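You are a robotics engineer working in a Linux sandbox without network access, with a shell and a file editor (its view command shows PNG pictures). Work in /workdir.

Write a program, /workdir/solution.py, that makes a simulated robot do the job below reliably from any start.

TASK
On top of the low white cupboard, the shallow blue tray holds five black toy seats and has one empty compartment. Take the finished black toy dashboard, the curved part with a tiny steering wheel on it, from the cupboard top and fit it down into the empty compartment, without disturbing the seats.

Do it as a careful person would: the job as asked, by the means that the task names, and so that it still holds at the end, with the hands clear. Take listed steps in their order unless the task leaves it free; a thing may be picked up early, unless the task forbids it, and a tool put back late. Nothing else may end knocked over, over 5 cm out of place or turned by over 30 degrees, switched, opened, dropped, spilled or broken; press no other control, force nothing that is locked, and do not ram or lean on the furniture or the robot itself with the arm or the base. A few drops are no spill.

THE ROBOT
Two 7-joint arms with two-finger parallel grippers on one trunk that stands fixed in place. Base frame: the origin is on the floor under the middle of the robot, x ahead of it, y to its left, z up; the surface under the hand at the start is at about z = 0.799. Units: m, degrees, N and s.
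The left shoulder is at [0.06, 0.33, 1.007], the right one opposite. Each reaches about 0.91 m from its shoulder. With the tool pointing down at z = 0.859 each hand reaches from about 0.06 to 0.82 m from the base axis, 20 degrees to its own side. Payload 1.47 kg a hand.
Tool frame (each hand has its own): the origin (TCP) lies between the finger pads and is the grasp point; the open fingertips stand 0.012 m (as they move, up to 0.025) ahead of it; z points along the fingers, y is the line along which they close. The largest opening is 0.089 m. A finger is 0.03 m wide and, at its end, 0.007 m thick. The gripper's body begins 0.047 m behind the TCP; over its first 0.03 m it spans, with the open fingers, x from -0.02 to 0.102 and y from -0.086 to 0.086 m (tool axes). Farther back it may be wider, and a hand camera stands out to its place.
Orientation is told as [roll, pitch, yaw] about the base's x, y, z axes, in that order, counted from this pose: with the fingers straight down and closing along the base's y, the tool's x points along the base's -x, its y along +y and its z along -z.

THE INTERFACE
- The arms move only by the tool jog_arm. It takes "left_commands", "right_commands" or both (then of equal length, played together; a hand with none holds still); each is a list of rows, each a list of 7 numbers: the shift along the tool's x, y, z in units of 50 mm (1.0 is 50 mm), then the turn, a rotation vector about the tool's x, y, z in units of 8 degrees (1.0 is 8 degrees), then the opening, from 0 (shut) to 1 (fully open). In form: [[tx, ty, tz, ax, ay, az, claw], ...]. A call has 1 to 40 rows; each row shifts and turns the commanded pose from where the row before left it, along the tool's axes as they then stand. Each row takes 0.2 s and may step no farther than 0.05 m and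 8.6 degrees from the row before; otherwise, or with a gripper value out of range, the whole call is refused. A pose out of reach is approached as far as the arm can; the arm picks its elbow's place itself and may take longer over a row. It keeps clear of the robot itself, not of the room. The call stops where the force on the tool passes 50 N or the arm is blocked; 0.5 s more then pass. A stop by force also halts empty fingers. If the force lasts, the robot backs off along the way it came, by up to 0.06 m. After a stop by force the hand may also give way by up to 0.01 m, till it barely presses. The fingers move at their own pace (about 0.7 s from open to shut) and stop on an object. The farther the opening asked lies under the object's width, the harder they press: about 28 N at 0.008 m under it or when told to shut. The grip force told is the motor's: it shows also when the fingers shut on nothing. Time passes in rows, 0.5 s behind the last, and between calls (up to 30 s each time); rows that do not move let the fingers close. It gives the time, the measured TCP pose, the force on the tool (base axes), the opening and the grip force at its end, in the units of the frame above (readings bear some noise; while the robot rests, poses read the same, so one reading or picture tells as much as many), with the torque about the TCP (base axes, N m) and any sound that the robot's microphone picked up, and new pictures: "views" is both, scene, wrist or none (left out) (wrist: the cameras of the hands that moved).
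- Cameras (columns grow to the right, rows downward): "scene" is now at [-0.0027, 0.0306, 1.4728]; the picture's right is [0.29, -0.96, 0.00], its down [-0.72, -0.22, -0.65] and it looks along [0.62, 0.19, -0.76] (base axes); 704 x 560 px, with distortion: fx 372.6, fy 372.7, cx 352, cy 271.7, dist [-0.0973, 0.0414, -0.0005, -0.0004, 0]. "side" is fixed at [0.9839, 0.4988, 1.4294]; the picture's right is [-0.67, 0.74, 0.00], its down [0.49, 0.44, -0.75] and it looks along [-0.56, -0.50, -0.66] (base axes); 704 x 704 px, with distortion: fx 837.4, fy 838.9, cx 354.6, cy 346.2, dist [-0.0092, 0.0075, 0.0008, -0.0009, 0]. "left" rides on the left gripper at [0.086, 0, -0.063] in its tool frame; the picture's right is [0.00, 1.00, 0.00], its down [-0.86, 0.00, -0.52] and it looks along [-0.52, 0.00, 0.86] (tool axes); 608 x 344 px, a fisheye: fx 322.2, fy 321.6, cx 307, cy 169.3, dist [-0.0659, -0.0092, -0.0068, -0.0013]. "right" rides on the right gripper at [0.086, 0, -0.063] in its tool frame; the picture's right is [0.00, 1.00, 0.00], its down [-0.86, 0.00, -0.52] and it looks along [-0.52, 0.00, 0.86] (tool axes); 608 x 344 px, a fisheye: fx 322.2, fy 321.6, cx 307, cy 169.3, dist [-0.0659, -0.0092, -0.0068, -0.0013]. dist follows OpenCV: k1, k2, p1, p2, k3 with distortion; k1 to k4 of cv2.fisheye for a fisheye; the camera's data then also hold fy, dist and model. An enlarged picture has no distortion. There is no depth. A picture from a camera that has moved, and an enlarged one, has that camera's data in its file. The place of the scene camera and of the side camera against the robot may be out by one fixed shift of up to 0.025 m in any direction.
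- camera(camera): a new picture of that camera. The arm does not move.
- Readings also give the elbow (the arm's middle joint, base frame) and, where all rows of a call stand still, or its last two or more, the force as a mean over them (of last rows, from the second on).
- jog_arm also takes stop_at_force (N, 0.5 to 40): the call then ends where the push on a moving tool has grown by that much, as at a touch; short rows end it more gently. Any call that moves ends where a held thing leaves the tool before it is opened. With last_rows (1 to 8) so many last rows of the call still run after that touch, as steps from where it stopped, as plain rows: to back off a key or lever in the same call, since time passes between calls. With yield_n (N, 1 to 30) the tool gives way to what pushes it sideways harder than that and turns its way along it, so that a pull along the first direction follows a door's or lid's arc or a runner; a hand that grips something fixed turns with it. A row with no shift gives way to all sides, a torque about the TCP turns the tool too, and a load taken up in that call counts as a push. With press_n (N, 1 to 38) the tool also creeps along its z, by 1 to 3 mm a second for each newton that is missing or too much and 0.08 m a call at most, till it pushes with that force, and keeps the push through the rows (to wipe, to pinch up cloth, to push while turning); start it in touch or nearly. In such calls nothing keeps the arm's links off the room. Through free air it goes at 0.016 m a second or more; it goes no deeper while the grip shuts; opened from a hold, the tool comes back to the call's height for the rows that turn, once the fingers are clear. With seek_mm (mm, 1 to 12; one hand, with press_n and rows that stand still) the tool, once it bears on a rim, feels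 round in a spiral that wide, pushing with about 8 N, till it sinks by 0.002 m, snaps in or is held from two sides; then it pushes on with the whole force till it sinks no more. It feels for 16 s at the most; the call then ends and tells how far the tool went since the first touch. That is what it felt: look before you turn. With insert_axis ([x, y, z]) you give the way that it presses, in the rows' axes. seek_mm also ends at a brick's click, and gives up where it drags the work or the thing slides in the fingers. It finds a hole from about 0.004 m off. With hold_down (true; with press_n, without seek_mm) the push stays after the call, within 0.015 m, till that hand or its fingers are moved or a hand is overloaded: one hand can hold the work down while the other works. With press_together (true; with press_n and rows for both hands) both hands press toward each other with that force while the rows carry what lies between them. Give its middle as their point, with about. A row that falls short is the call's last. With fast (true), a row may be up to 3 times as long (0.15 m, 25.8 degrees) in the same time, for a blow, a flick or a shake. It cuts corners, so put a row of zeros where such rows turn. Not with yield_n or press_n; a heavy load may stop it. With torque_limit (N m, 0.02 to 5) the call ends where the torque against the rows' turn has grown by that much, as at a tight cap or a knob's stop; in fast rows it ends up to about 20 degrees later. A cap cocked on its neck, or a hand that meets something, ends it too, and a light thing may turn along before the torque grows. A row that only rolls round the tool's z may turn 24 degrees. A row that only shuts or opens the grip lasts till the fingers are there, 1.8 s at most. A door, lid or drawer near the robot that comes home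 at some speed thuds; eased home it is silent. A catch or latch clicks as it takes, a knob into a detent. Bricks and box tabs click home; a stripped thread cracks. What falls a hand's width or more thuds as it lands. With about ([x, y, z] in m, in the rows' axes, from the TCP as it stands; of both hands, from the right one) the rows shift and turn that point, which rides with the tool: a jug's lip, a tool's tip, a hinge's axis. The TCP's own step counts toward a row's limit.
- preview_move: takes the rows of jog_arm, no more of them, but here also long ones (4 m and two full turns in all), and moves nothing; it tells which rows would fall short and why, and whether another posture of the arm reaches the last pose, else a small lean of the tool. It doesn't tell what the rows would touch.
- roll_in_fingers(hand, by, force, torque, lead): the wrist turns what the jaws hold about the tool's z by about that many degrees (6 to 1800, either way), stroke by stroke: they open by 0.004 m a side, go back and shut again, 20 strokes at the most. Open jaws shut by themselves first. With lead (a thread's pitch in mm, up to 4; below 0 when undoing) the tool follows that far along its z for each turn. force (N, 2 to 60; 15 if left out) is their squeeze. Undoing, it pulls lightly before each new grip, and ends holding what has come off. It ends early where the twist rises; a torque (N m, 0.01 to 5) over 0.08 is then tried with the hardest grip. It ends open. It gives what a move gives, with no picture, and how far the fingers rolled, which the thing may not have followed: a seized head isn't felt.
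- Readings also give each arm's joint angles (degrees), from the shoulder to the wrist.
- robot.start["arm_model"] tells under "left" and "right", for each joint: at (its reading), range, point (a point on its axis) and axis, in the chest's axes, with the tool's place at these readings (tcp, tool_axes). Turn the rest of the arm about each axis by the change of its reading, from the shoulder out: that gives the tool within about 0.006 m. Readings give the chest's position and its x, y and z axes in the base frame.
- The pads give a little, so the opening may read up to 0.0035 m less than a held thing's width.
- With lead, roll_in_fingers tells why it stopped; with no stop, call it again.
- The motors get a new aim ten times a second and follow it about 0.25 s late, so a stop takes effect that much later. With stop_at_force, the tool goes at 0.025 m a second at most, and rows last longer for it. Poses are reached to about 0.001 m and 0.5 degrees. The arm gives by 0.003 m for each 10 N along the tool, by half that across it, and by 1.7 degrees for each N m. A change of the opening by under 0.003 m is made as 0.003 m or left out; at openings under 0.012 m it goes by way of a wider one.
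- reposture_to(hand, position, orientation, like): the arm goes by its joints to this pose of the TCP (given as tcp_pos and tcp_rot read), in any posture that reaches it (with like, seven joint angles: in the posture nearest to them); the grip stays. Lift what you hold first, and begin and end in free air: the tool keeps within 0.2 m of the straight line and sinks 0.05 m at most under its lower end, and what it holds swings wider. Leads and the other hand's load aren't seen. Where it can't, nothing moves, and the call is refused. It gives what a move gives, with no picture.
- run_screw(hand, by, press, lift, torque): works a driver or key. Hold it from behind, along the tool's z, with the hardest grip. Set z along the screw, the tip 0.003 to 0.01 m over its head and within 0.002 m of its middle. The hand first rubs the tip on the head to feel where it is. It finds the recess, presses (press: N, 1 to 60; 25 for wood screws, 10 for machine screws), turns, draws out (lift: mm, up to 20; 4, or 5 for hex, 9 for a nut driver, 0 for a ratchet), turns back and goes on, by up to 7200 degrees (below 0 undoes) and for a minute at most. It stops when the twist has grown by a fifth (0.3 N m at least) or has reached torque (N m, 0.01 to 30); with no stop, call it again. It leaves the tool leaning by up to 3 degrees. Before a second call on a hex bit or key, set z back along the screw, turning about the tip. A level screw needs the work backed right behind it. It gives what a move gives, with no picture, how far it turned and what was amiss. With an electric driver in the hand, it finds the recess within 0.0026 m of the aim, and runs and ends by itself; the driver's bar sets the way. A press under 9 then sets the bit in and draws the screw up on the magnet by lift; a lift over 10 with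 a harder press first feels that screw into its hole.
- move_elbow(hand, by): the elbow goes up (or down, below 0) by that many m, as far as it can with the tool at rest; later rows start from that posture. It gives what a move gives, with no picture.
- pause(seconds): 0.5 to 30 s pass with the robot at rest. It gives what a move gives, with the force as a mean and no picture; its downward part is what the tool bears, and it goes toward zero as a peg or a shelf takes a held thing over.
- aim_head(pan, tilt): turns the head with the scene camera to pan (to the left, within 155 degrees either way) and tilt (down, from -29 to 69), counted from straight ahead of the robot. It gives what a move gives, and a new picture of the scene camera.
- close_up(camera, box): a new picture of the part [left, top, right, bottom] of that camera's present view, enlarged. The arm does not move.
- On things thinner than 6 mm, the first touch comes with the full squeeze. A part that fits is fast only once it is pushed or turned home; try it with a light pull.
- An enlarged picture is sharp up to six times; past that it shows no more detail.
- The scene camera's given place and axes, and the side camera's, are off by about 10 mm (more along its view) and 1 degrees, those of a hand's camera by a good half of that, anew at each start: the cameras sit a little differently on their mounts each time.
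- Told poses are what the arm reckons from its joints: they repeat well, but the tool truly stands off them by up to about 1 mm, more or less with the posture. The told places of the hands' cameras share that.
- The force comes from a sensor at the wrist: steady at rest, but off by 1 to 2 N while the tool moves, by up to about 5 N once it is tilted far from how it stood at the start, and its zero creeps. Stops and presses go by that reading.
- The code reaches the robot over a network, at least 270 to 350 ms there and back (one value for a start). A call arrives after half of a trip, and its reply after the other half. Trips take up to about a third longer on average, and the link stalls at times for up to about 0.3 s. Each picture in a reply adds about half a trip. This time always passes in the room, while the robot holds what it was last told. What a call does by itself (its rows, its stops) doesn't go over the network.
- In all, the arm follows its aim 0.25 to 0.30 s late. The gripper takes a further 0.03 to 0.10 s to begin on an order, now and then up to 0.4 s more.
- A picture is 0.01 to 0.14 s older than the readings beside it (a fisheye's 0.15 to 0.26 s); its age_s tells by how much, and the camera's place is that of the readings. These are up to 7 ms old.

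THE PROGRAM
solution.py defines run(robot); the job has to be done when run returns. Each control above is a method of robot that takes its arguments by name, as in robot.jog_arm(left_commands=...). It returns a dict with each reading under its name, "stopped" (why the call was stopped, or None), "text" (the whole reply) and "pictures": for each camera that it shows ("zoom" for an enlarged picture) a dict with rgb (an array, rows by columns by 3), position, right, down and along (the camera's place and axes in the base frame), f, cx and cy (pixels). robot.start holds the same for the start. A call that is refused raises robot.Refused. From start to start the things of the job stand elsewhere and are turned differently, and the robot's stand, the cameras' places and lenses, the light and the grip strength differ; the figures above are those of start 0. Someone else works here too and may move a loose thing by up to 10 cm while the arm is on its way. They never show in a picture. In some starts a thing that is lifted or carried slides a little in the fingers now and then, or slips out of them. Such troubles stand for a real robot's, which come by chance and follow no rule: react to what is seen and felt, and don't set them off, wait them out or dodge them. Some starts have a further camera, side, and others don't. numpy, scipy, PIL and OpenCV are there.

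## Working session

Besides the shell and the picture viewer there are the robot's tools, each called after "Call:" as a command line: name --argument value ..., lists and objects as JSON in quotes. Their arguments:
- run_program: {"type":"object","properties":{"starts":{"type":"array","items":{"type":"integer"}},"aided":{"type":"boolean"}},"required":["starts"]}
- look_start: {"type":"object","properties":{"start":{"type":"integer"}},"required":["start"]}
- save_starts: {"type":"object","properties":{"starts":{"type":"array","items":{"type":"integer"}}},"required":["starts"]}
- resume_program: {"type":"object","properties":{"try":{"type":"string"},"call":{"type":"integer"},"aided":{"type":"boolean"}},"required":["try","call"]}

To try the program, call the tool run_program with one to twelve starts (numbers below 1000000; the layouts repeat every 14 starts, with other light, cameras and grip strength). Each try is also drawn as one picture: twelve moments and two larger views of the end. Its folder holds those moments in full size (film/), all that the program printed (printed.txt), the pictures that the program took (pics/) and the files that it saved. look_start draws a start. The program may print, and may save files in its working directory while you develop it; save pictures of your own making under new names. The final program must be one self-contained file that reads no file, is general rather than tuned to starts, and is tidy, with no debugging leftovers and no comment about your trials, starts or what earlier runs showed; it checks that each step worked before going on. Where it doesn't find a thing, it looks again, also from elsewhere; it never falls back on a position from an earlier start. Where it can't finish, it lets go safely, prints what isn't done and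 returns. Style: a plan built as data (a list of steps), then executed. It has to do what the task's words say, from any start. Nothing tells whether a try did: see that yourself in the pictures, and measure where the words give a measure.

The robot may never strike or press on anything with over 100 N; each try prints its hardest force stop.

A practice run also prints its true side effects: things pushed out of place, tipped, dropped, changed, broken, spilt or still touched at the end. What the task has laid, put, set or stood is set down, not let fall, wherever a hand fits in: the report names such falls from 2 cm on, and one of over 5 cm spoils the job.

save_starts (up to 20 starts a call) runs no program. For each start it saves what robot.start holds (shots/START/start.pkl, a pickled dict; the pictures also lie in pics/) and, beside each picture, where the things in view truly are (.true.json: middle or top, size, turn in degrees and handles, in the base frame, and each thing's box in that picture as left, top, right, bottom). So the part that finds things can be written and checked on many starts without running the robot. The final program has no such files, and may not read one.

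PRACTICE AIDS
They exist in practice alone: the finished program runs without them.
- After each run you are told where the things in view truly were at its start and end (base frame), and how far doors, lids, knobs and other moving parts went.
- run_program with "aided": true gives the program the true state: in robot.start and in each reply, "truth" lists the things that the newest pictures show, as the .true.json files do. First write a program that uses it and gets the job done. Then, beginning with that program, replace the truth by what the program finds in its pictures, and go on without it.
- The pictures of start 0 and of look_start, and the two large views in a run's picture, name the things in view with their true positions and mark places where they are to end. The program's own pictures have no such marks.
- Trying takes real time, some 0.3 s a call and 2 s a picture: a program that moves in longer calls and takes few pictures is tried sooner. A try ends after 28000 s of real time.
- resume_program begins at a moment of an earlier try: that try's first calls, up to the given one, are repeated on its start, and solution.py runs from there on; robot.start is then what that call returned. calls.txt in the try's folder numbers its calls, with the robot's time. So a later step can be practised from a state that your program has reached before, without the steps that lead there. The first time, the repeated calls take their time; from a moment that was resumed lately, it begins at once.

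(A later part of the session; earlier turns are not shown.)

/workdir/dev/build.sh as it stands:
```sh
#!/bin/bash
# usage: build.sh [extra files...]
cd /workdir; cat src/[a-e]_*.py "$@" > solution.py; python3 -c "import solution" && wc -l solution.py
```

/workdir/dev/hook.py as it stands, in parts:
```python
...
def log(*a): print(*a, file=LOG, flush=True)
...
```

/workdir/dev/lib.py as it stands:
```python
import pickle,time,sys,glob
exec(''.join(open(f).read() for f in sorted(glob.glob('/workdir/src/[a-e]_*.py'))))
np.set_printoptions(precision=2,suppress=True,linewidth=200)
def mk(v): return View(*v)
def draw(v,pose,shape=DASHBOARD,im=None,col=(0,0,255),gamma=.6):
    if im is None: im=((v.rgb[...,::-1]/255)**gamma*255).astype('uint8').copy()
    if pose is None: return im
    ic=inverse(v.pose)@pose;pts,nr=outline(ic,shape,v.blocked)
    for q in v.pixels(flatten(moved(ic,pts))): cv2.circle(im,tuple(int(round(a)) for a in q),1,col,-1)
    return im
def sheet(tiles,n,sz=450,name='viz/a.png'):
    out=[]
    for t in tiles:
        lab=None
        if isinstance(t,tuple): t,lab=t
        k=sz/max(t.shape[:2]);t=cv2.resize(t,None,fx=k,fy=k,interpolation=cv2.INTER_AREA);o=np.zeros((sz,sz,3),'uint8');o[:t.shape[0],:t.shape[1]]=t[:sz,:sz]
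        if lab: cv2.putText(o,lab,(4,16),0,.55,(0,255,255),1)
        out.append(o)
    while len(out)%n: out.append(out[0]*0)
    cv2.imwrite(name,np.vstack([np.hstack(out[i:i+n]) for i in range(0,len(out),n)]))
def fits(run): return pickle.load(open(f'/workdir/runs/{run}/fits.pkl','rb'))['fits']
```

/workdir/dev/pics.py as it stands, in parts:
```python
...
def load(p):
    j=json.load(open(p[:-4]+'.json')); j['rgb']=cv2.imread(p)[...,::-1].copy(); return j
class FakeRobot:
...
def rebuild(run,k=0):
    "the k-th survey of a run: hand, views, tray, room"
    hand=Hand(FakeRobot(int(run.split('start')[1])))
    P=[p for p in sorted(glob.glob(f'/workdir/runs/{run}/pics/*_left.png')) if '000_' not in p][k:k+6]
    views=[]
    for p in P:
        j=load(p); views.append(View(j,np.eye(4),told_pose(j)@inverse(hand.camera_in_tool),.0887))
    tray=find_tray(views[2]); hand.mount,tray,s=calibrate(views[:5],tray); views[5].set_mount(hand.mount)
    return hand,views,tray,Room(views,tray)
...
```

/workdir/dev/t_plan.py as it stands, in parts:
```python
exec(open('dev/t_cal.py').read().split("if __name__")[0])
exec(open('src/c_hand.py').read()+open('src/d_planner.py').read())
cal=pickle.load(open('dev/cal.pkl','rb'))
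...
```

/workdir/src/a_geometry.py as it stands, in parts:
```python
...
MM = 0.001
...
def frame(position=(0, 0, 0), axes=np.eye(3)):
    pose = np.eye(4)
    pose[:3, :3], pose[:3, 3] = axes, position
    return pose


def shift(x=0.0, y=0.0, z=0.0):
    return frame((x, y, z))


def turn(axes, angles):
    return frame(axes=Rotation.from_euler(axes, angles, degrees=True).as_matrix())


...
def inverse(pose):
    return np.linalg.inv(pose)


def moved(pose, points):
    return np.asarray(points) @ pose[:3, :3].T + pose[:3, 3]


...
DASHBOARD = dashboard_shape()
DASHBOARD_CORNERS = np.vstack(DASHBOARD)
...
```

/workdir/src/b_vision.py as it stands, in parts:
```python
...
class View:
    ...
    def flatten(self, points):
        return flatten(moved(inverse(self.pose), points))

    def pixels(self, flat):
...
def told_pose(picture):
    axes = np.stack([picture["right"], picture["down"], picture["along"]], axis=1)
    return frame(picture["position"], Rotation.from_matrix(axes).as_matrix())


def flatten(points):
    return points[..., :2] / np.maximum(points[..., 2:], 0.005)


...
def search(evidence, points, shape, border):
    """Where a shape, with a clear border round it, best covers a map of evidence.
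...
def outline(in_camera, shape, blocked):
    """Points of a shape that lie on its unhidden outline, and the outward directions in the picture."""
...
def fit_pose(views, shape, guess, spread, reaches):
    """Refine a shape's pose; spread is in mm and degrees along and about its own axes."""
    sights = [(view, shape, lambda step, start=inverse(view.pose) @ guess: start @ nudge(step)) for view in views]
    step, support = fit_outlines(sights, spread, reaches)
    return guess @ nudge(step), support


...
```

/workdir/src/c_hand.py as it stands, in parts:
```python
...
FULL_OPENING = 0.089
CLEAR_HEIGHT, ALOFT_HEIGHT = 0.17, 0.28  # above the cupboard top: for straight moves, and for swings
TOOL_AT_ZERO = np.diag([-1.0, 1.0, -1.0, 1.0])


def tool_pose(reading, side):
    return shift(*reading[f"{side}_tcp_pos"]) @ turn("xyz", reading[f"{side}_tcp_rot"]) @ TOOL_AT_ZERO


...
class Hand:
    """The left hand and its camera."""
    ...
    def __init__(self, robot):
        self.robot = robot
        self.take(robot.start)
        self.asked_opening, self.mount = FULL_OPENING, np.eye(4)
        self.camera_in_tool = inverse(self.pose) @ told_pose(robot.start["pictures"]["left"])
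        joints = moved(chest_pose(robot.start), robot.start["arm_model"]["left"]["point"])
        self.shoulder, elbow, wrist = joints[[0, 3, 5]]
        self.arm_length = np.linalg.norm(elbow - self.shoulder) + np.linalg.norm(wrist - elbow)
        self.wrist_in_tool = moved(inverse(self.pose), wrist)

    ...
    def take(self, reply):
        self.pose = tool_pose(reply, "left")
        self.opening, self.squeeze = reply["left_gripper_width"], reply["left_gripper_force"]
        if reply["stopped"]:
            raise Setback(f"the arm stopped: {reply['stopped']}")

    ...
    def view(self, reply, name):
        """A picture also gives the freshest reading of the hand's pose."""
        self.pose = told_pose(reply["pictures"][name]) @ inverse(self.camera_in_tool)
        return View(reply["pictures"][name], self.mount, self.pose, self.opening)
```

```bash
cd /workdir && cat > dev/t_off.py <<'E'
exec(open('dev/pics.py').read())
import re
for n in (0,1,2,6,8):
    st=FakeRobot(n).start; h=Hand(FakeRobot(n))
    print(n,st['left_tcp_pos'],st['left_tcp_rot'],h.camera_in_tool[:3,3]*1e3,Rotation.from_matrix(h.camera_in_tool[:3,:3]).as_euler('xyz',degrees=True))
cit=frame([.086,0,-.063],h.camera_in_tool[:3,:3])
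for p in sorted(glob.glob('runs/014_start48/pics/0[0-5]*_[lz]*.json')):
    j=json.load(open(p)); t=told_pose(j)@inverse(cit); print(p[-13:],t[:3,3]*1e3,j.get('age_s'),j['f'],j['cx'])
E
python3 dev/t_off.py; sed -n 1,45p runs/014_start48/log.txt | cut -c1-150
```

```text
0 [0.5491, 0.3788, 1.011] [0.0, -0.1, 0.0] [ 85.89  -0.6  -63.25] [-31.06   0.04  89.94]
1 [0.4381, 0.1483, 1.0519] [0.0, 0.0, 0.0] [ 85.2   0.1 -63.1] [-31.06  -0.03  89.95]
2 [0.416, 0.2033, 1.0873] [0.0, -0.1, 0.1] [ 85.29  -0.05 -62.85] [-31.11   0.09  90.06]
6 [0.4006, 0.2323, 1.0869] [0.0, 0.0, 0.0] [ 86.7  -0.6 -63. ] [-31.12  -0.    89.95]
8 [0.3523, 0.1694, 1.1097] [0.1, 0.1, -0.1] [ 87.01   0.06 -62.75] [-31.26   0.05  90.01]
000_left.json [ 313.85  639.49 1024.83] 0.198 322.2 307.0
008_left.json [682.51  96.03 973.52] 0.185 322.2 307.0
011_left.json [654.97 146.2  990.15] 0.205 322.2 307.0
014_left.json [620.03  71.88 988.25] 0.203 322.2 307.0
016_left.json [ 508.28   50.23 1061.71] 0.188 322.2 307.0
019_left.json [ 571.96  197.04 1060.36] 0.205 322.2 307.0
022_left.json [569.4  198.36 982.23] 0.183 322.2 307.0
023_zoom.json [569.41 198.35 982.32] 0.186 1417.6 294.3
032_zoom.json [602.11 187.45 888.63] 0.198 1171.2 258.3
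035_zoom.json [603.75 186.04 850.22] 0.183 895.9 260.4
037_zoom.json [603.85 186.57 829.81] 0.206 777.2 255.0
041_zoom.json [604.3  186.31 855.71] 0.195 919.5 237.7
043_zoom.json [696.94  -1.11 857.79] 0.194 920.7 239.7
044_left.json [696.84  -1.2  857.69] 0.209 322.2 307.0
047_left.json [756.12  -2.83 850.49] 0.206 322.2 307.0
049_zoom.json [756.31  -2.92 845.39] 0.21 920.7 239.7
053_zoom.json [753.19  -0.73 844.69] 0.201 919.5 237.7
056_zoom.json [753.3   -1.29 844.79] 0.205 919.5 237.7
clear_the_view
  rep t=2.5 n=0 [ 315.4  638.9 1024.9] q=[-30 -16 -18 123  -5  72 134] e=[  24  328 1303] w=88.8 g=0.2 F=[-0.1, -0.2, 0.0] 
  jog t=4.2 n=3 [ 314.8  638.7 1079.7] q=[-30 -16 -17 114  -5  81 134] e=[  24  327 1302] w=88.8 g=0.2 F=[0.1, 0.0, 0.0] 
  rep t=7.8 n=0 [ 459.9  330.3 1079.9] q=[  2 -31  -1 134  -1  58   0] e=[ -47  334 1285] w=88.8 g=0.1 F=[0.5, 0.5, 0.1] 
spot_the_tray
survey
  jog t=10.9 n=3 [ 459.7  330.1 1079.7] q=[  1 -31  -1 134  -1  57   1] e=[ -47  334 1285] w=88.8 g=0.0 F=[0.1, 0.3, 0.5] 
  jog t=13.9 n=10 [683.2  96.2 973.7] q=[ 20  18  -2 120 -16  -8  15] e=[ 191  285 1271] w=88.8 g=0.0 F=[0.3, -0.2, -0.1] 
  jog t=17.4 n=10 [655.7 145.7 989.9] q=[-63  68  88 115 -54  27 -62] e=[ 229  549 1117] w=88.8 g=0.0 F=[0.1, 0.5, -0.3] 
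  jog t=22.7 n=19 [620.7  70.9 987.8] q=[ 23  38  33  86  98 -64 -33] e=[ 247  221 1211] w=88.8 g=0.0 F=[0.5, 0.2, 0.1] 
  jog t=26.5 n=12 [ 508.9   50.  1061.6] q=[ -18   26   74   87  140  -58 -151] e=[ 210  327 1264] w=88.8 g=0.0 F=[0.2, 0.0, 0.0] 
  jog t=29.1 n=6 [ 572.8  196.9 1060.2] q=[ -36   26   73   88  141  -57 -151] e=[ 203  370 1265] w=88.8 g=0.0 F=[0.0, -0.1, -0.1] 
locate_the_dashboard
  jog t=34.5 n=3 [570.2 198.3 982.3] q=[ -35   24   68  101  139  -44 -146] e=[ 198  368 1268] w=88.8 g=0.2 F=[-0.1, 0.2, 0.3] 
  fit part s=0.92 [608.1 188.9 800.7] [ -0.    0.  128.9] d=[ 0.3 -0.1 -0. ] [-0.   0.   2.9] ([0.606, 0.187, 0.804], 129.0, 66)
  fit part s=0.21 [607.9 188.8 800.7] [ -0.    0.  -50.3] d=[-0.3 -0.1 -0. ] [-0.   0.   3.7] ([0.606, 0.187, 0.804], 129.0, 66)
reach_for_it
  grip head=-90 pitch=42 pickhead=39 clear=57.0 reach=241 | placehead=-0 clear=45.3 reach=86 cpu=0.4
  jog t=40.4 n=3 [570.2 198.2 982.4] q=[ -35   24   68  101  139  -44 -146] e=[ 198  368 1268] w=72.1 g=0.0 F=[0.3, 0.2, 0.1] 
  jog t=42.1 n=4 [ 570.6  198.3 1079.7] q=[ -35   26   74   84  142  -60 -152] e=[ 204  369 1265] w=72.1 g=0.0 F=[0.2, 0.0, -0.1] 
  rep t=48.0 n=0 [ 602.6  187.5 1079.8] q=[-72 -24  87 110 -14  49  66] e=[  72  201 1275] w=72.1 g=0.1 F=[0.7, 0.0, -0.1] 
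  preview every row is in reach
  jog t=49.9 n=4 [602.8 187.7 978.5] q=[-80 -30  97 120 -12  35  72] e=[  84  171 1258] w=72.1 g=0.1 F=[0.4, -0.2, 0.1] 
take_it
  jog t=51.6 n=4 [602.9 187.1 888.6] q=[-90 -37 110 125  -9  24  76] e=[ 111  140 1230] w=72.1 g=0.0 F=[0.5, -0.3, -0.1] 
  fit part s=0.95 [608.4 187.3 800.7] [ -0.   -0.  128.7] d=[-1.5  0.8 -0. ] [-0.  -0.  -0.2] ([0.606, 0.187, 0.804], 129.0, 66)
  jog t=54.8 n=2 [604.5 185.5 850.2] q=[-95 -41 115 125  -7  19  78] e=[ 124  124 1212] w=72.1 g=0.0 F=[0.7, 0.2, -0.3] 
  fit part s=0.93 [608.2 187.3 800.7] [ -0.   -0.  128.7] d=[ 0.1  0.1 -0. ] [-0. -0.  0.] ([0.606, 0.187, 0.804], 129.0, 66)
  jog t=57.1 n=2 [604.6 186.  829.4] q=[-96 -44 117 125  -6  17  78] e=[ 131  116 1201] w=72.1 g=0.2 F=[0.5, -0.2, -0.1] 
  fit part s=0.94 [608.1 187.3 800.7] [ -0.   -0.  128.7] d=[ 0.1  0.1 -0. ] [-0. -0. -0.] ([0.606, 0.187, 0.804], 129.0, 66)
  jog t=59.4 n=3 [604.6 185.9 829.6] q=[-96 -44 117 125  -6  17  78] e=[ 131  116 1201] w=55.1 g=26.7 F=[0.5, -0.2, -0.2] 
  jog t=61.1 n=4 [605.1 185.7 856. ] q=[-94 -41 114 125  -7  20  77] e=[ 122  124 1213] w=55.1 g=26.7 F=[0.6, 0.1, -0.4] 
  fit part s=0.94 [608.5 187.3 826.3] [ -0.8   0.5 128.5] d=[ 0.2 -0.1 -0.4] [-0.8  0.5 -0.2] ([0.606, 0.187, 0.831], 129.0, 66)
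carry_it
  jog t=65.1 n=13 [697.2  -1.6 857.4] q=[-121  -44  144   98  -10   10   48] e=[ 206  143 1187] w=55.1 g=26.8 F=[0.5, 0.1, 0.2] 
  fit part s=0.89 [700.5  -2.7 828.1] [-0.4  0.2 90. ] d=[ 0.   0.  -0.2] [0.  0.2 0. ] ([0.699, -0.001, 0.833], 90.0, 66)
measure_the_tray
  fit tray s=1.00 [776.6  60.2 800.8] [-0.   0.  89.9] d=[-0.9  0.9  0. ] [-0.   0.  -0.1] 
fit_it_in
  jog t=69.7 n=4 [756.8  -3.4 850.6] q=[-132  -52  152   81   -8   16   44] e=[ 253  154 1149] w=55.1 g=26.4 F=[0.2, -0.2, 0.0] 
  fit tray s=0.98 [776.4  60.2 800.7] [-0.   0.  89.9] d=[-0.   0.2 -0. ] [-0.  0. -0.] 
  jog t=71.7 n=3 [757.   -3.4 845. ] q=[-132  -53  152   81   -8   15   44] e=[ 254  152 1146] w=55.1 g=26.9 F=[0.3, 0.2, 0.1] 
  fit faint s=0.64 [759.7  -4.4 815.7] [ 0.3 -1.8 89.9] d=[ 1.   1.9 -0.5] [ 0.1 -1.9 -0. ] ([0.758, -0.003, 0.82], 90.0, 67)
  jog t=73.7 n=2 [756.9  -3.4 850.6] q=[-132  -52  152   81   -8   16   44] e=[ 253  153 1149] w=55.1 g=26.4 F=[0.7, -0.4, 0.1] 
  jog t=75.2 n=3 [753.8  -1.4 844.5] q=[-132  -52  152   83   -8   13   44] e=[ 252  154 1150] w=55.1 g=26.4 F=[0.4, -0.1, -0.1] 
```

```bash
cd /workdir && cat > dev/t_off.py <<'E'
exec(open('dev/pics.py').read())
import re
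for run in sorted(glob.glob('runs/014_*')):
    calls=[l.split()[-1] for l in open(run+'/calls.txt')]
    J=[np.array(re.search(r'\[([^\]]*)\]',l).group(1).split(),float) for l in open(run+'/log.txt') if re.match(r'  (jog|rep) t=',l)]
    P=[p for p in sorted(glob.glob(run+'/pics/*_left.json')+glob.glob(run+'/pics/*_zoom.json')) if '/000_' not in p]
    A=[];B=[];j=-1;k=0
    for c in calls:
        if c in('jog_arm','reposture_to'): j+=1
        elif c in('camera','close_up'):
            if k>=len(P): break
            T=told_pose(json.load(open(P[k])));k+=1
            R=T[:3,:3]@Rotation.from_euler('xyz',[-31.1,0,90],degrees=True).as_matrix().T
            A.append(np.c_[R,np.eye(3)]);B.append(T[:3,3]*1e3-J[j])
    T=told_pose(json.load(open(run+'/pics/000_left.json')))
    x=np.linalg.lstsq(np.vstack(A),np.hstack(B),rcond=None)[0]; r=(np.vstack(A)@x-np.hstack(B)).reshape(-1,3)
    print(run[-2:],len(A),x,r.std(0),abs(r).max(0))
E
python3 dev/t_off.py
```

```text
48 84 [ 86.16   0.04 -63.15  -1.     0.31  -0.15] [0.21 0.27 0.26] [0.5  0.76 0.77]
49 84 [ 86.13   0.08 -63.19   1.1   -0.36  -0.1 ] [0.16 0.24 0.28] [0.39 0.6  1.33]
50 67 [ 85.93   0.16 -63.14  -0.27  -0.59   0.06] [0.18 0.26 0.23] [0.41 0.74 0.7 ]
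51 84 [ 86.1   -0.01 -63.04   1.12  -0.09  -0.05] [0.2  0.28 0.3 ] [0.58 0.9  0.92]
52 73 [ 86.21   0.01 -63.09  -0.29  -1.15  -0.09] [0.2  0.29 0.25] [0.58 0.96 0.64]
53 67 [ 86.25   0.1  -63.24  -0.84   0.74  -0.14] [0.26 0.2  0.21] [0.71 0.57 0.62]
54 84 [ 86.05   0.01 -63.06  -0.81  -0.61   0.03] [0.23 0.26 0.25] [0.8  0.84 0.71]
55 73 [ 86.1   -0.05 -63.16  -1.01  -0.68  -0.09] [0.22 0.26 0.2 ] [0.75 0.86 0.6 ]
56 84 [ 86.11   0.04 -63.06   0.49  -0.95  -0.01] [0.21 0.25 0.26] [0.65 0.53 0.72]
57 64 [ 86.53  -0.07 -63.2   -0.47  -1.16  -0.34] [0.17 0.21 0.26] [0.41 0.48 0.71]
58 63 [ 86.11  -0.16 -63.11  -0.65  -0.37  -0.01] [0.16 0.24 0.25] [0.38 0.75 0.54]
59 83 [ 86.13   0.05 -63.14   0.79  -0.35  -0.07] [0.19 0.23 0.28] [0.61 0.84 1.08]
```

```bash
cd /workdir && python3 - <<'E'
import re
p='src/c_hand.py'; s=open(p).read()
s=s.replace('''TOOL_AT_ZERO = np.diag([-1.0, 1.0, -1.0, 1.0])
''','''TOOL_AT_ZERO = np.diag([-1.0, 1.0, -1.0, 1.0])
CAMERA_IN_TOOL = shift(0.086, 0, -0.063) @ turn("xyz", [-31.1, 0, 90])
''')
s=s.replace('''        self.robot = robot
        self.take(robot.start)
        self.asked_opening, self.mount = FULL_OPENING, np.eye(4)
        self.camera_in_tool = inverse(self.pose) @ told_pose(robot.start["pictures"]["left"])
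''','''        self.robot, self.asked_opening = robot, FULL_OPENING
        self.mount = np.eye(4)      # corrects the camera's told pose
        self.offset = np.zeros(3)   # from the hand's told place to its place as the pictures tell it
        self.take(robot.start)
''')
s=s.replace('self.pose = tool_pose(reply, "left")','self.pose = shift(*self.offset) @ tool_pose(reply, "left")')
s=s.replace('''        self.pose = told_pose(reply["pictures"][name]) @ inverse(self.camera_in_tool)
        return''','''        pose = told_pose(reply["pictures"][name]) @ inverse(CAMERA_IN_TOOL)
        self.pose, self.offset = pose, self.offset + (pose - self.pose)[:3, 3]
        return''')
s=s.replace('self.camera_in_tool','CAMERA_IN_TOOL')
open(p,'w').write(s)
E
sed -i 's/hand.camera_in_tool/CAMERA_IN_TOOL/' dev/*.py
grep -n "fit part" runs/014_start57/log.txt | tail -4 | cut -c1-200
python3 - <<'E'
exec(open('/workdir/dev/pics.py').read())
# stable resting poses of the hull
h=ConvexHull(DASHBOARD_CORNERS)
print(DASHBOARD_CORNERS.min(0)*1e3,DASHBOARD_CORNERS.max(0)*1e3)
for com in ([-1,0,8],[0,1,9]):
  com=np.array(com)*MM
  for roll in range(0,360,10):
    print(roll,'%.1f'%((moved(turn('x',roll),com)[2]-moved(turn('x',roll),DASHBOARD_CORNERS)[:,2].min())*1e3),end=' | ')
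  print()
P=sorted(glob.glob('/workdir/runs/014_start57/pics/*_zoom.png'))
print([p[-12:] for p in P])
L=sorted(glob.glob('/workdir/runs/014_start57/pics/*_left.png'))
print([p[-12:] for p in L][:20])
sheet([(cv2.imread(p),p[-12:]) for p in P[8:14]],3,450,'/workdir/viz/a.png')
E
```

```text
134:  fit part s=0.45 [623.8  42.7 799.6] [ 0.   0.  24.1] d=[ 0.1  0.5 -0. ] [0.  0.  0.1] ([0.622, 0.047, 0.806], -153.0, 86)
135:  fit part s=0.22 [623.5  43.6 799.6] [   0.    0. -156.] d=[-0.2 -1.5  0. ] [0. 0. 0.] ([0.622, 0.047, 0.806], -153.0, 86)
146:  fit part s=0.44 [623.9  42.7 799.6] [ 0.  0. 24.] d=[ 0.   0.7 -0. ] [ 0.  0. -0.] ([0.622, 0.047, 0.806], -153.0, 86)
147:  fit part s=0.23 [623.5  43.9 799.6] [   0.     0.  -156.6] d=[-0.1 -1.9 -0. ] [ 0.   0.  -0.6] ([0.622, 0.047, 0.806], -153.0, 86)
[-25.6  -13.9   -0.02] [30.2  20.66 15.72]
0 8.0 | 10 8.4 | 20 9.1 | 30 10.1 | 40 11.0 | 50 12.4 | 60 13.4 | 70 14.0 | 80 14.2 | 90 13.9 | 100 13.2 | 110 12.1 | 120 11.8 | 130 12.0 | 140 11.7 | 150 11.2 | 160 10.2 | 170 9.0 | 180 7.7 | 190 7.0 | 200 6.1 | 210 5.0 | 220 8.1 | 230 11.5 | 240 14.5 | 250 17.1 | 260 19.2 | 270 20.7 | 280 21.5 | 290 21.7 | 300 21.4 | 310 20.5 | 320 19.1 | 330 17.0 | 340 14.4 | 350 11.4 | 
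0 9.0 | 10 9.5 | 20 10.4 | 30 11.4 | 40 12.4 | 50 13.8 | 60 14.8 | 70 15.3 | 80 15.3 | 90 14.9 | 100 14.0 | 110 12.7 | 120 12.2 | 130 12.1 | 140 11.6 | 150 10.8 | 160 9.6 | 170 8.2 | 180 6.7 | 190 5.8 | 200 4.8 | 210 3.6 | 220 6.7 | 230 10.1 | 240 13.2 | 250 15.8 | 260 18.0 | 270 19.7 | 280 20.7 | 290 21.1 | 300 21.0 | 310 20.4 | 320 19.2 | 330 17.4 | 340 15.0 | 350 12.2 | 
['023_zoom.png', '032_zoom.png', '035_zoom.png', '037_zoom.png', '041_zoom.png', '043_zoom.png', '049_zoom.png', '053_zoom.png', '056_zoom.png', '067_zoom.png', '069_zoom.png', '077_zoom.png', '094_zoom.png', '114_zoom.png', '130_zoom.png', '146_zoom.png', '162_zoom.png', '177_zoom.png']
['000_left.png', '009_left.png', '011_left.png', '014_left.png', '016_left.png', '019_left.png', '022_left.png', '044_left.png', '047_left.png', '073_left.png', '075_left.png', '080_left.png', '083_left.png', '085_left.png', '088_left.png', '090_left.png', '093_left.png', '097_left.png', '103_left.png', '106_left.png']
```

View /workdir/viz/a.png

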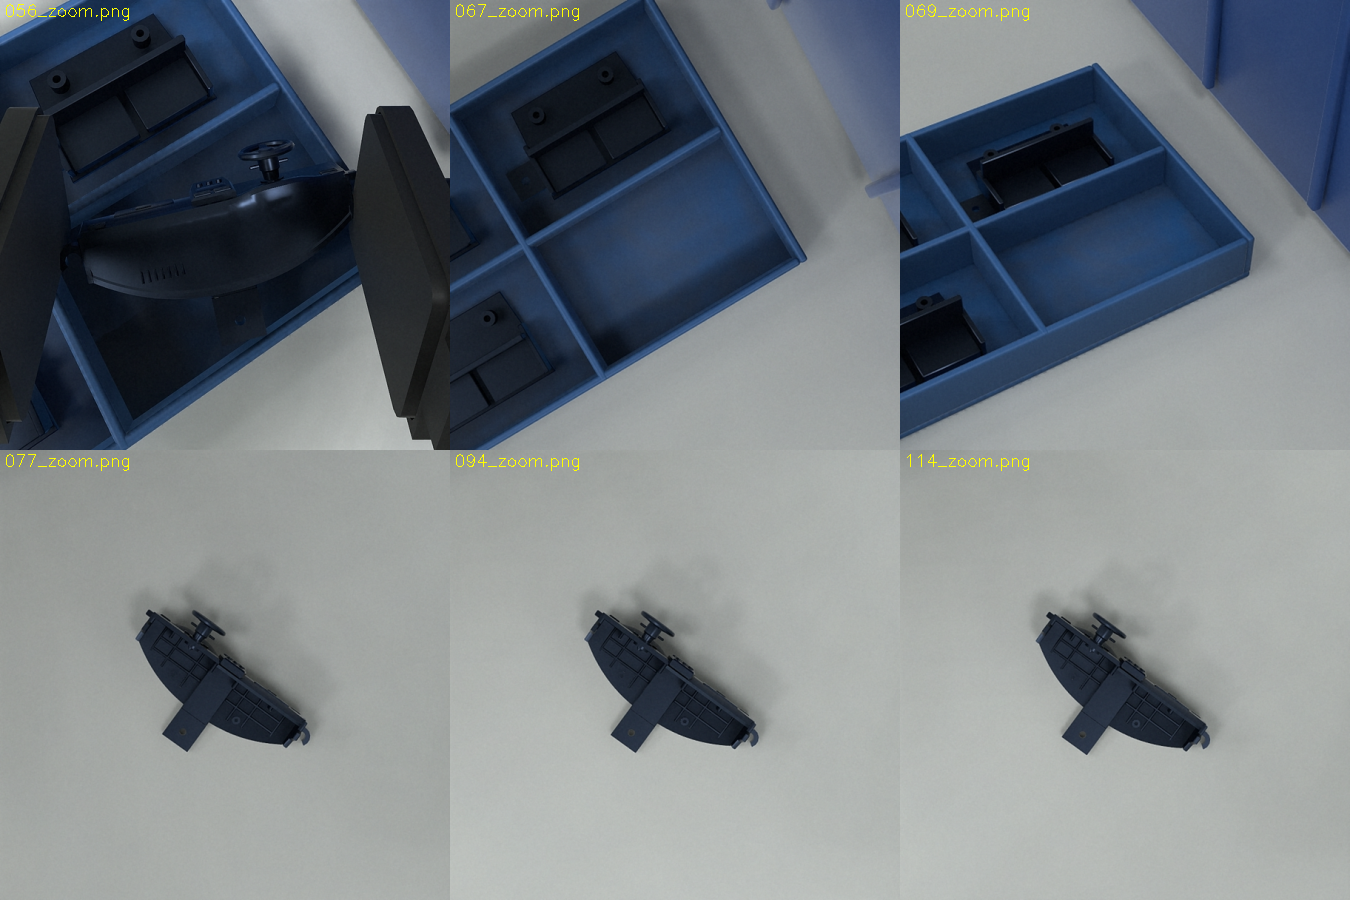

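```bash
cd /workdir && cat > dev/t_lies.py <<'E'
exec(open('dev/pics.py').read())
def rest(roll,pitch=0):
    t=turn('xy',[roll,pitch]); c=moved(t,DASHBOARD_CORNERS); return shift(*-(c.min(0)+c.max(0))[:2]/2,-c[:,2].min())@t
T=[]
for run,roll in (('014_start57',208),('013_start44',37),('013_start47',37)):
    D=pickle.load(open(f'runs/{run}/fits.pkl','rb')); F=D['fits']
    print(run,[(i,f['step'][:6],round(f['support'],2),f['truth'][2]) for i,f in enumerate(F) if not f['tray']][-14:])
    f=F[-1]; vs=[mk(v) for v in f['views']]+[mk(v) for v in D['views']]
    top=D['tray'][2,3]; c,yaw,tilt=f['truth']
    best=max((fit_pose(vs,DASHBOARD,shift(*moved(f['pose'],[0,.003,0])[:2],top)@turn('z',yaw+d)@rest(roll),[8,8,8,6,3,10],[6,4,3,2,1.5,1.5]) for d in (0,180)),key=lambda x:x[1])
    p=best[0]; print(best[1],Rotation.from_matrix(p[:3,:3]).as_euler('xyz',degrees=True),(moved(p,DASHBOARD_CORNERS)[:,2].min()-top)*1e3,f['truth'])
    T+=[draw(vs[0],p)]
    for v in vs[1:4]:
        im=draw(v,None); q=v.pixels(v.flatten(p[None,:3,3]))[0]; k=5
        M=np.array([[k,0,200-k*q[0]],[0,k,200-k*q[1]]]); im=cv2.warpAffine(im,M,(400,400),flags=cv2.INTER_CUBIC)
        ic=inverse(v.pose)@p;pts,nr=outline(ic,DASHBOARD,v.blocked)
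        for a in v.pixels(flatten(moved(ic,pts))): cv2.circle(im,tuple(int(round(b)) for b in (a-q)*k+200),1,(0,0,255),-1)
        T.append(im)
sheet(T,4,380)
E
python3 dev/t_lies.py
```

```text
014_start57 [(18, 'locate', np.float32(0.44), 86), (19, 'locate', np.float32(0.21), 86), (20, 'locate', np.float32(0.44), 86), (21, 'locate', np.float32(0.21), 86), (22, 'locate', np.float32(0.44), 86), (23, 'locate', np.float32(0.24), 86), (24, 'locate', np.float32(0.44), 86), (25, 'locate', np.float32(0.2), 86), (26, 'locate', np.float32(0.44), 86), (27, 'locate', np.float32(0.21), 86), (28, 'locate', np.float32(0.45), 86), (29, 'locate', np.float32(0.22), 86), (30, 'locate', np.float32(0.44), 86), (31, 'locate', np.float32(0.23), 86)]
0.6513031 [-152.57    4.26 -152.89] -0.7029487669507617 ([0.622, 0.047, 0.806], -153.0, 86)
013_start44 [(45, 'see_it', np.float64(0.59), 102), (46, 'see_it', np.float64(0.4), 102), (47, 'see_it', np.float64(0.26), 102), (48, 'see_it', np.float64(0.26), 102), (49, 'see_it', np.float64(0.49), 102), (50, 'see_it', np.float64(0.35), 102), (51, 'see_it', np.float64(0.58), 102), (52, 'see_it', np.float64(0.58), 102), (53, 'see_it', np.float64(0.26), 102), (54, 'see_it', np.float64(0.25), 102), (55, 'see_it', np.float64(0.48), 102), (56, 'see_it', np.float64(0.3), 102), (57, 'see_it', np.float64(0.59), 102), (58, 'see_it', np.float64(0.43), 102)]
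0.45018736 [ 35.74   0.16 -99.46] 2.1026737750504676 ([0.653, -0.033, 0.81], -100.0, 102)
013_start47 [(25, 'see_it', np.float64(0.73), 104), (26, 'see_it', np.float64(0.72), 104), (27, 'see_it', np.float64(0.28), 103), (28, 'see_it', np.float64(0.28), 103), (29, 'see_it', np.float64(0.65), 103), (30, 'see_it', np.float64(0.51), 103), (31, 'see_it', np.float64(0.75), 103), (32, 'see_it', np.float64(0.45), 103), (33, 'see_it', np.float64(0.27), 102), (34, 'see_it', np.float64(0.28), 102), (35, 'see_it', np.float64(0.25), 102), (36, 'see_it', np.float64(0.43), 102), (37, 'see_it', np.float64(0.72), 102), (38, 'see_it', np.float64(0.57), 102)]
0.5022914 [  34.91   -1.66 -100.23] -1.4308699168982253 ([0.654, -0.035, 0.81], -99.0, 102)
```

View /workdir/viz/a.png

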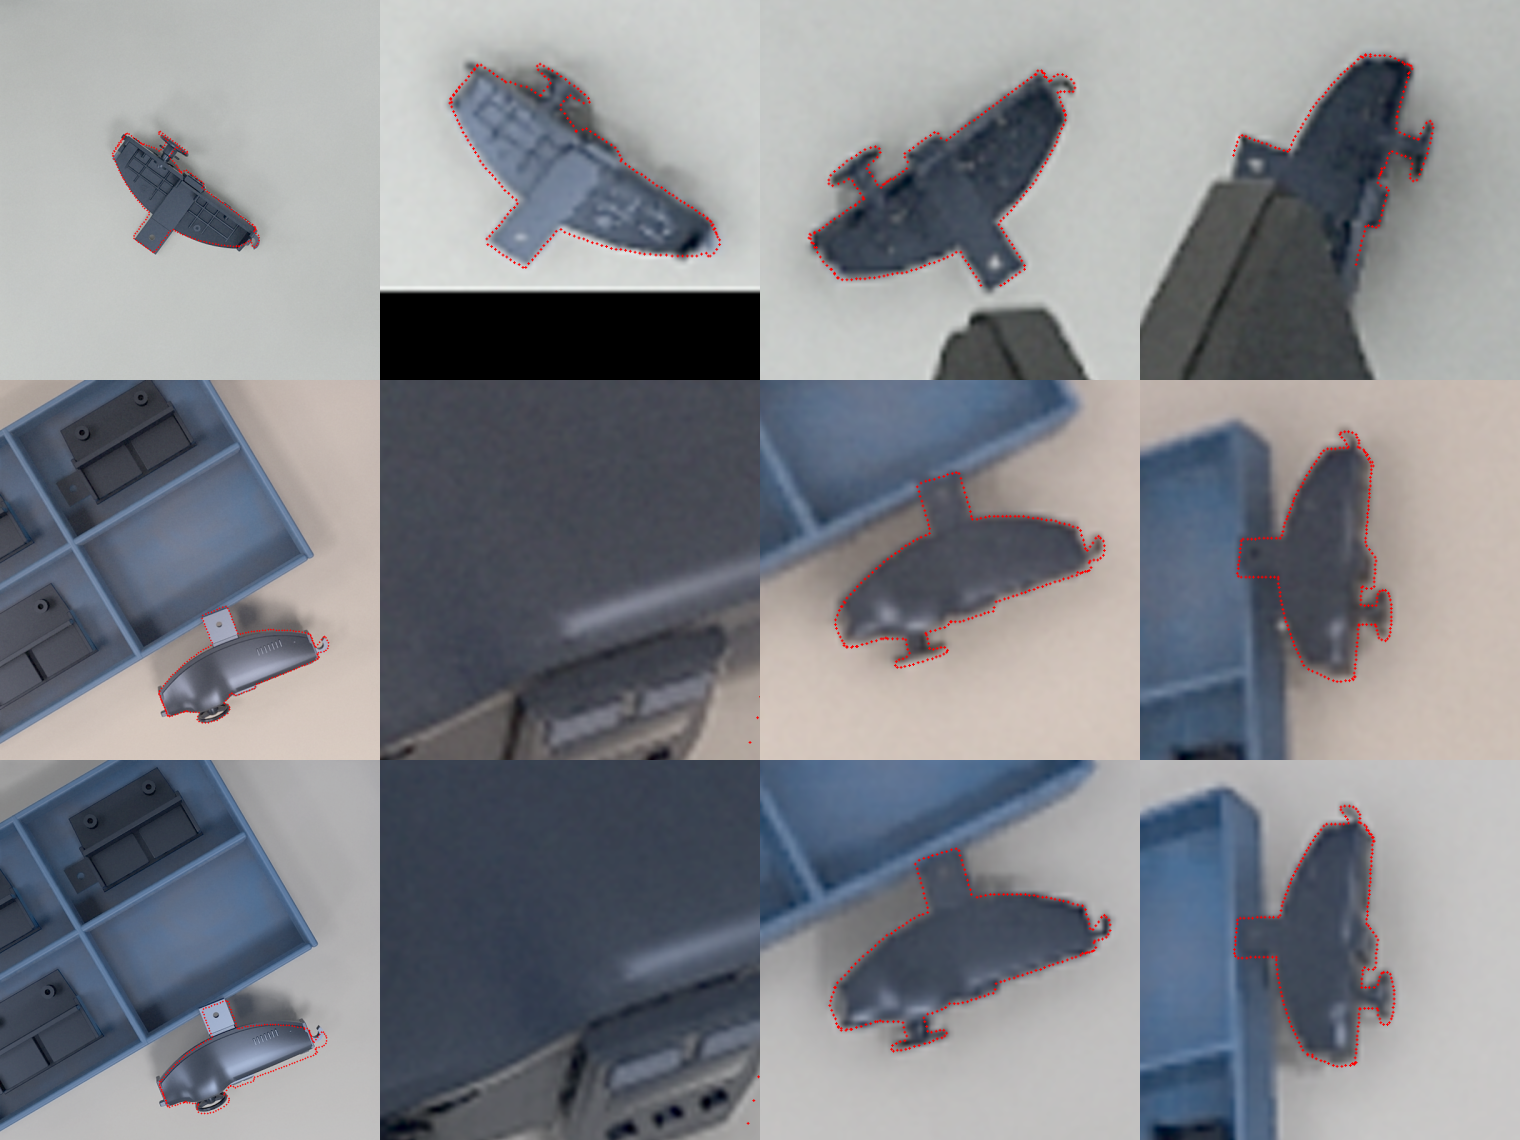

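```bash
cd /workdir && for s in 44 47; do echo == $s; awk '/^CASE/{c++} c>=1' runs/013_start$s/log.txt | grep -v "^  rep\|preview" | awk '/fit faint/{split($3,a,"="); if(a[2]>b){b=a[2];l=$0}; next} {if(l){print l; l="";b=0}; if($0~/push|SETB|^[a-zA-Z]|stopped/)print}' | head -22 | cut -c1-230; done
```

```text
== 44
CASE (0, -3, 0)
  jog t=69.0 n=4 [661.5 -29.1 855.5] q=[-124  -39  151  107  -15   -2   40] e=[ 203  161 1206] w=44.9 g=0.0 F=[0.0, 0.2, 0.0] stopped in row 2 (left hand): the held thing left the tool; the commanded pose is now the measured one
  SETBACK the arm stopped: stopped in row 2 (left hand): the held thing left the tool; the commanded pose is now the measured one
see_it_seated
  fit faint s=0.67 [661.9 -29.4 806.7] [ 44.3   1.3 -89.7] d=[ 1.9 -8.8  6.3] [14.9  8.  11.3] ([0.662, -0.034, 0.811], -90.0, 108)
  push [-29.9   2.9] [685.4 -28.1 845.2] [180.  -45.  -30.3] [646.1 -24.3 845.2] [180.  -45.  -30.3] cpu=0.1
  fit faint s=0.67 [644.7 -26.1 799.2] [ -0.3   1.3 -94.2] d=[  3.  -12.5  -8.5] [14.5 -1.1  9.3] ([0.65, -0.03, 0.804], -95.0, 66)
  SETBACK the dashboard lies beside the tray
locate_the_dashboard
reach_for_it
take_it
carry_it
measure_the_tray
fit_it_in
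CASE (-37, 0, 10)
see_it_seated
  fit faint s=0.66 [664.  -33.  807.6] [ 46.5   3.  -97.8] d=[ 4.2  4.7 -4.2] [1.5 6.2 1.9] ([0.664, -0.038, 0.811], -99.0, 111)
  push [-30.    1.3] [687.4 -32.7 845.7] [180.  -45.  -30.7] [647.9 -31.  845.7] [180.  -45.  -30.7] cpu=0.1
  fit faint s=0.60 [653.6 -29.7 803.2] [ 40.5   1.9 -98.7] d=[ 3.4 -6.1  0.5] [-4.5  4.8  2.1] ([0.655, -0.034, 0.81], -99.0, 103)
  push [-29.7   3.9] [671.1 -29.5 845.7] [180.  -45.  -30.8] [632.4 -24.5 845.7] [180.  -45.  -30.8] cpu=0.1
  fit faint s=0.59 [652.1 -29.  805.8] [ 37.6   0.1 -99.3] d=[  2.8 -17.4  10.2] [7.7 2.2 3.6] ([0.654, -0.033, 0.81], -100.0, 102)
  push [-29.6   4.6] [670.1 -29.2 845.7] [180.  -45.  -30.7] [631.9 -23.3 845.7] [180.  -45.  -30.7] cpu=0.1
== 47
CASE (-37, 0, 10)
see_it_seated
  fit faint s=0.75 [669.5 -36.4 806.8] [ 56.6   2.9 -91.9] d=[ 1.6  4.6 -6.1] [12.1 12.1  8.1] ([0.667, -0.04, 0.812], -92.0, 117)
  push [25. -3.] [638.7 -15.1 845.5] [180. -45. -30.] [687.  -21.  845.5] [180. -45. -30.] cpu=0.1
  fit faint s=0.76 [666.6 -38.1 806.2] [ 48.3   1.9 -96.7] d=[ 3.8 -7.7  4.3] [18.6  6.4  7.3] ([0.665, -0.041, 0.812], -97.0, 112)
  push [-29.9   2.4] [688.7 -37.9 845.5] [180.  -45.  -30.9] [649.4 -34.7 845.5] [180.  -45.  -30.9] cpu=0.2
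  fit faint s=0.73 [657.1 -35.9 804. ] [ 38.3  -0.5 -97.7] d=[ 4.5 -6.   0.5] [-6.3  5.6  6.5] ([0.656, -0.038, 0.81], -97.0, 104)
  push [-29.7   4. ] [675.  -35.1 845.5] [180. -45. -31.] [636.3 -29.9 845.5] [180. -45. -31.] cpu=0.1
  fit faint s=0.75 [655.8 -33.7 804.4] [ 38.5  -0.8 -98.2] d=[ 2.8 -7.   2.1] [-6.2  5.1  6.2] ([0.655, -0.036, 0.81], -98.0, 103)
  push [-29.4   5.7] [673.9 -33.4 845.5] [180.  -45.  -30.9] [635.4 -25.9 845.5] [180.  -45.  -30.9] cpu=0.0
  fit faint s=0.72 [654.2 -33.2 803.4] [ 37.   -2.2 -99.3] d=[ 2.8 -8.9  2.6] [-7.7  3.3  6.5] ([0.654, -0.035, 0.81], -99.0, 102)
  push [-29.4   6.2] [672.5 -33.4 845.5] [180.  -45.  -30.9] [634.1 -25.4 845.5] [180.  -45.  -30.9] cpu=0.0
  SETBACK the dashboard stays caught on the rim
locate_the_dashboard
  SETBACK the dashboard is not where it was seen
survey
locate_the_dashboard
  SETBACK the dashboard is not where it was seen
survey
locate_the_dashboard
  SETBACK the dashboard is not where it was seen
survey
```

```bash
cd /workdir && for f in $(grep -l "left the tool" runs/*/log.txt); do echo == $f; awk '/left the tool/ && /jog/{print prev; print substr($0,1,60); want=1; next} /^  jog/{prev=substr($0,1,60)} want && /fit (part|faint)/{n=split($0,a,"\\("); print "   truth:", a[n]; want=0}' $f; done 2>&1 | head -60
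```

```text
== runs/011_start20/log.txt
  jog t=53.0 n=4 [604.3 186.8 853.2] q=[-93 -43 113 125  -3 
  jog t=56.0 n=13 [667.6  60.3 854.2] q=[-108  -44  130  109
   truth: [0.681, 0.114, 0.804], 77.0, 66)
== runs/012_start41/log.txt
  jog t=54.8 n=4 [570.6  -6.8 854.6] q=[-13  92 102  62 -62 
  jog t=60.2 n=21 [684.6 -18.5 854.2] q=[ -25   86   89   92
   truth: [0.692, -0.038, 0.804], 102.0, 66)
== runs/013_start44/log.txt
  jog t=65.5 n=11 [617.9 -18.8 855. ] q=[-113  -35  142  117
  jog t=69.0 n=4 [661.5 -29.1 855.5] q=[-124  -39  151  107 
   truth: [0.662, -0.034, 0.811], -90.0, 108)
== runs/013_start45/log.txt
  jog t=60.8 n=4 [572.1 229.2 852.7] q=[-28  13  44 134 -93 
  jog t=63.7 n=15 [624.  109.6 852.7] q=[-16  30  46 117 -93
   truth: [0.679, 0.168, 0.804], -111.0, 66)
== runs/014_start54/log.txt
  jog t=576.1 n=9 [591.5  44.4 855. ] q=[-97 -34 127 128  -3
  jog t=576.9 n=2 [591.2  44.2 854.2] q=[-97 -34 127 128  -3
   truth: [0.605, 0.071, 0.804], 93.0, 66)
== runs/014_start57/log.txt
  jog t=84.8 n=2 [734.8 -64.3 852.2] q=[ 27  51   8  89  18 
  jog t=87.4 n=17 [639.2 -29.6 853.2] q=[-20  54  50 112 -27
   truth: [0.622, 0.047, 0.806], -153.0, 86)
== runs/014_start59/log.txt
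  jog t=83.0 n=2 [738.5 -10.  853.9] q=[  0  55  44  80 -89 
  jog t=87.1 n=19 [581.2 206.4 854.7] q=[-25  15  43 131 -93
   truth: [0.615, 0.209, 0.804], 17.0, 66)
```

```bash
cd /workdir && cat > dev/t_up.py <<'E'
exec(open('dev/pics.py').read())
t=turn('xy',[208,0])
for pitch in (-4,0,2,3,4):
    t=turn('xy',[208,pitch]); c=moved(t,DASHBOARD_CORNERS); t=shift(z=-c[:,2].min())@t
    print(pitch,t[:3,3]*1e3,[ (moved(t,p)[:,2].min()*1e3).round(1) for p in DASHBOARD])
for p in DASHBOARD[-3:]: print(moved(t,p).T*1e3)
c=moved(t,DASHBOARD_CORNERS);print(c.min(0)*1e3,c.max(0)*1e3)
D=pickle.load(open(f'runs/014_start57/fits.pkl','rb')); v=mk(D['fits'][-1]['views'][0])
im=draw(v,None,gamma=.45); h,w=im.shape[:2]; im=im[h//4:3*h//4,w//4:3*w//4]
E=fits('014_start48')[4]; v2=mk(E['views'][0])
sheet([im,draw(v2,E['pose'],gamma=.45)],2,750)
E
python3 dev/t_up.py; grep -n "" runs/014_start57/calls.txt | sed -n 44,56p
```

```text
-4 [ 0.    0.   13.31] [np.float64(1.3), np.float64(0.0), np.float64(2.2), np.float64(4.0), np.float64(3.1), np.float64(6.5), np.float64(6.1), np.float64(2.4), np.float64(5.9)]
0 [ 0.    0.   12.26] [np.float64(1.4), np.float64(0.0), np.float64(1.4), np.float64(3.2), np.float64(2.9), np.float64(6.4), np.float64(3.0), np.float64(3.1), np.float64(3.1)]
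2 [ 0.    0.   11.98] [np.float64(0.8), np.float64(0.0), np.float64(1.0), np.float64(2.8), np.float64(3.1), np.float64(6.5), np.float64(1.7), np.float64(3.7), np.float64(1.9)]
3 [ 0.    0.   11.83] [np.float64(0.2), np.float64(0.0), np.float64(0.8), np.float64(2.6), np.float64(3.1), np.float64(6.5), np.float64(1.0), np.float64(4.0), np.float64(1.3)]
4 [ 0.    0.   12.03] [np.float64(0.0), np.float64(0.3), np.float64(0.9), np.float64(2.7), np.float64(3.5), np.float64(6.9), np.float64(0.7), np.float64(4.6), np.float64(1.1)]
[[25.01 27.6  29.   29.58 29.08 25.   24.91 27.51 28.9  29.49 28.98 24.9 ]
 [ 6.99  7.28  6.49  4.49  2.9   5.79  7.08  7.38  6.58  4.59  2.99  5.89]
 [ 2.67  2.51  2.36  2.17  2.1   2.59  1.28  1.12  0.96  0.78  0.7   1.19]]
[[-24.43 -24.44 -24.57 -25.14 -25.18 -25.43 -25.44 -25.57 -26.13 -26.18]
 [  3.84   2.85   8.29   8.86   0.18   3.84   2.85   8.29   8.86   0.18]
 [ 15.25  15.18  13.26   5.2    4.6   15.32  15.25  13.33   5.27   4.67]]
[[24.65 24.64 24.51 23.94 23.9  25.64 25.64 25.5  24.94 24.9 ]
 [ 3.84  2.85  8.29  8.86  0.18  3.84  2.85  8.29  8.86  0.18]
 [11.82 11.75  9.83  1.77  1.16 11.75 11.68  9.76  1.7   1.09]]
[-26.25 -17.75   0.  ] [29.58 15.53 15.32]
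44:44 81.3 s jog_arm
45:45 81.6 s close_up
46:46 83.5 s jog_arm
47:47 84.8 s jog_arm
48:48 87.4 s jog_arm
49:49 89.1 s jog_arm
50:50 90.8 s jog_arm
51:51 92.7 s jog_arm
52:52 95.0 s jog_arm
53:53 95.3 s close_up
54:54 97.9 s jog_arm
55:55 98.2 s close_up
56:56 103.9 s jog_arm
```

View /workdir/viz/a.png

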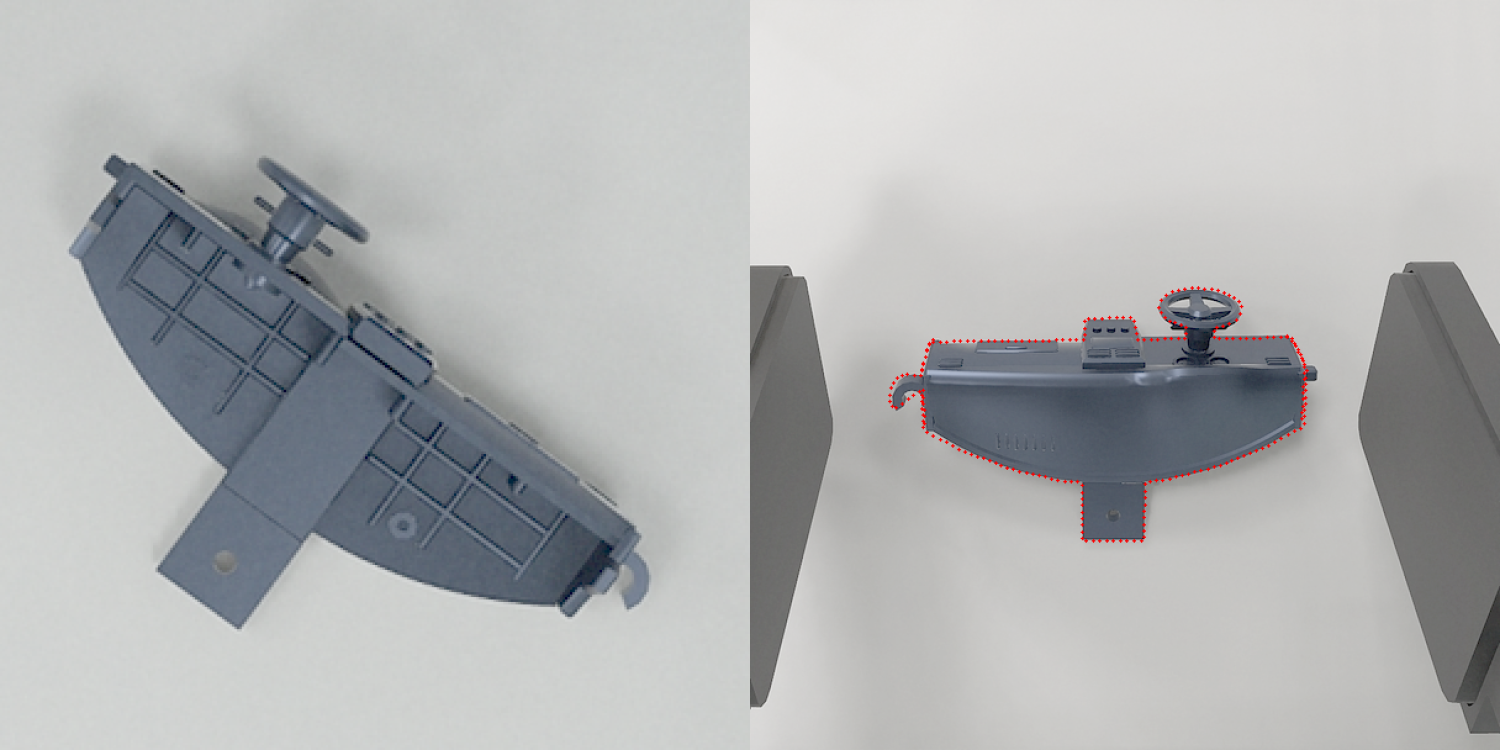

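```bash
cd /workdir && python3 - <<'E'
import json,glob
for p in glob.glob('shots/4/pics/*left.true.json')+glob.glob('shots/4/*left.true.json')+glob.glob('shots/4/pics/*side.true.json'):
    j=json.load(open(p)); print([t for t in (j if isinstance(j,list) else j.get('things',j)) if 'dash' in t['name'] or 'cell' in t['name']])
E
cat > dev/x_gentle.py <<'E'
GRIP_OPENING=0.053
E
dev/build.sh dev/hook.py dev/x_gentle.py
```

```text
[{'name': 'finished toy dashboard', 'centre': [0.584, 0.19, 0.804], 'size': [0.055, 0.016, 0.033], 'yaw': 52.0, 'tilt': 66, 'foot_top_z': [0.79, 0.818], 'box': [126, 130, 169, 166]}, {'name': 'front right cell of the blue packing tray', 'top': [0.689, 0.064, 0.802], 'size': [0.06, 0.039], 'yaw': -90.0}]
[{'name': 'finished toy dashboard', 'centre': [0.584, 0.19, 0.804], 'size': [0.055, 0.016, 0.033], 'yaw': 52.0, 'tilt': 66, 'foot_top_z': [0.79, 0.818], 'box': [419, 444, 480, 475]}, {'name': 'front right cell of the blue packing tray', 'top': [0.689, 0.064, 0.802], 'size': [0.06, 0.039], 'yaw': -90.0}]
1061 solution.py
```

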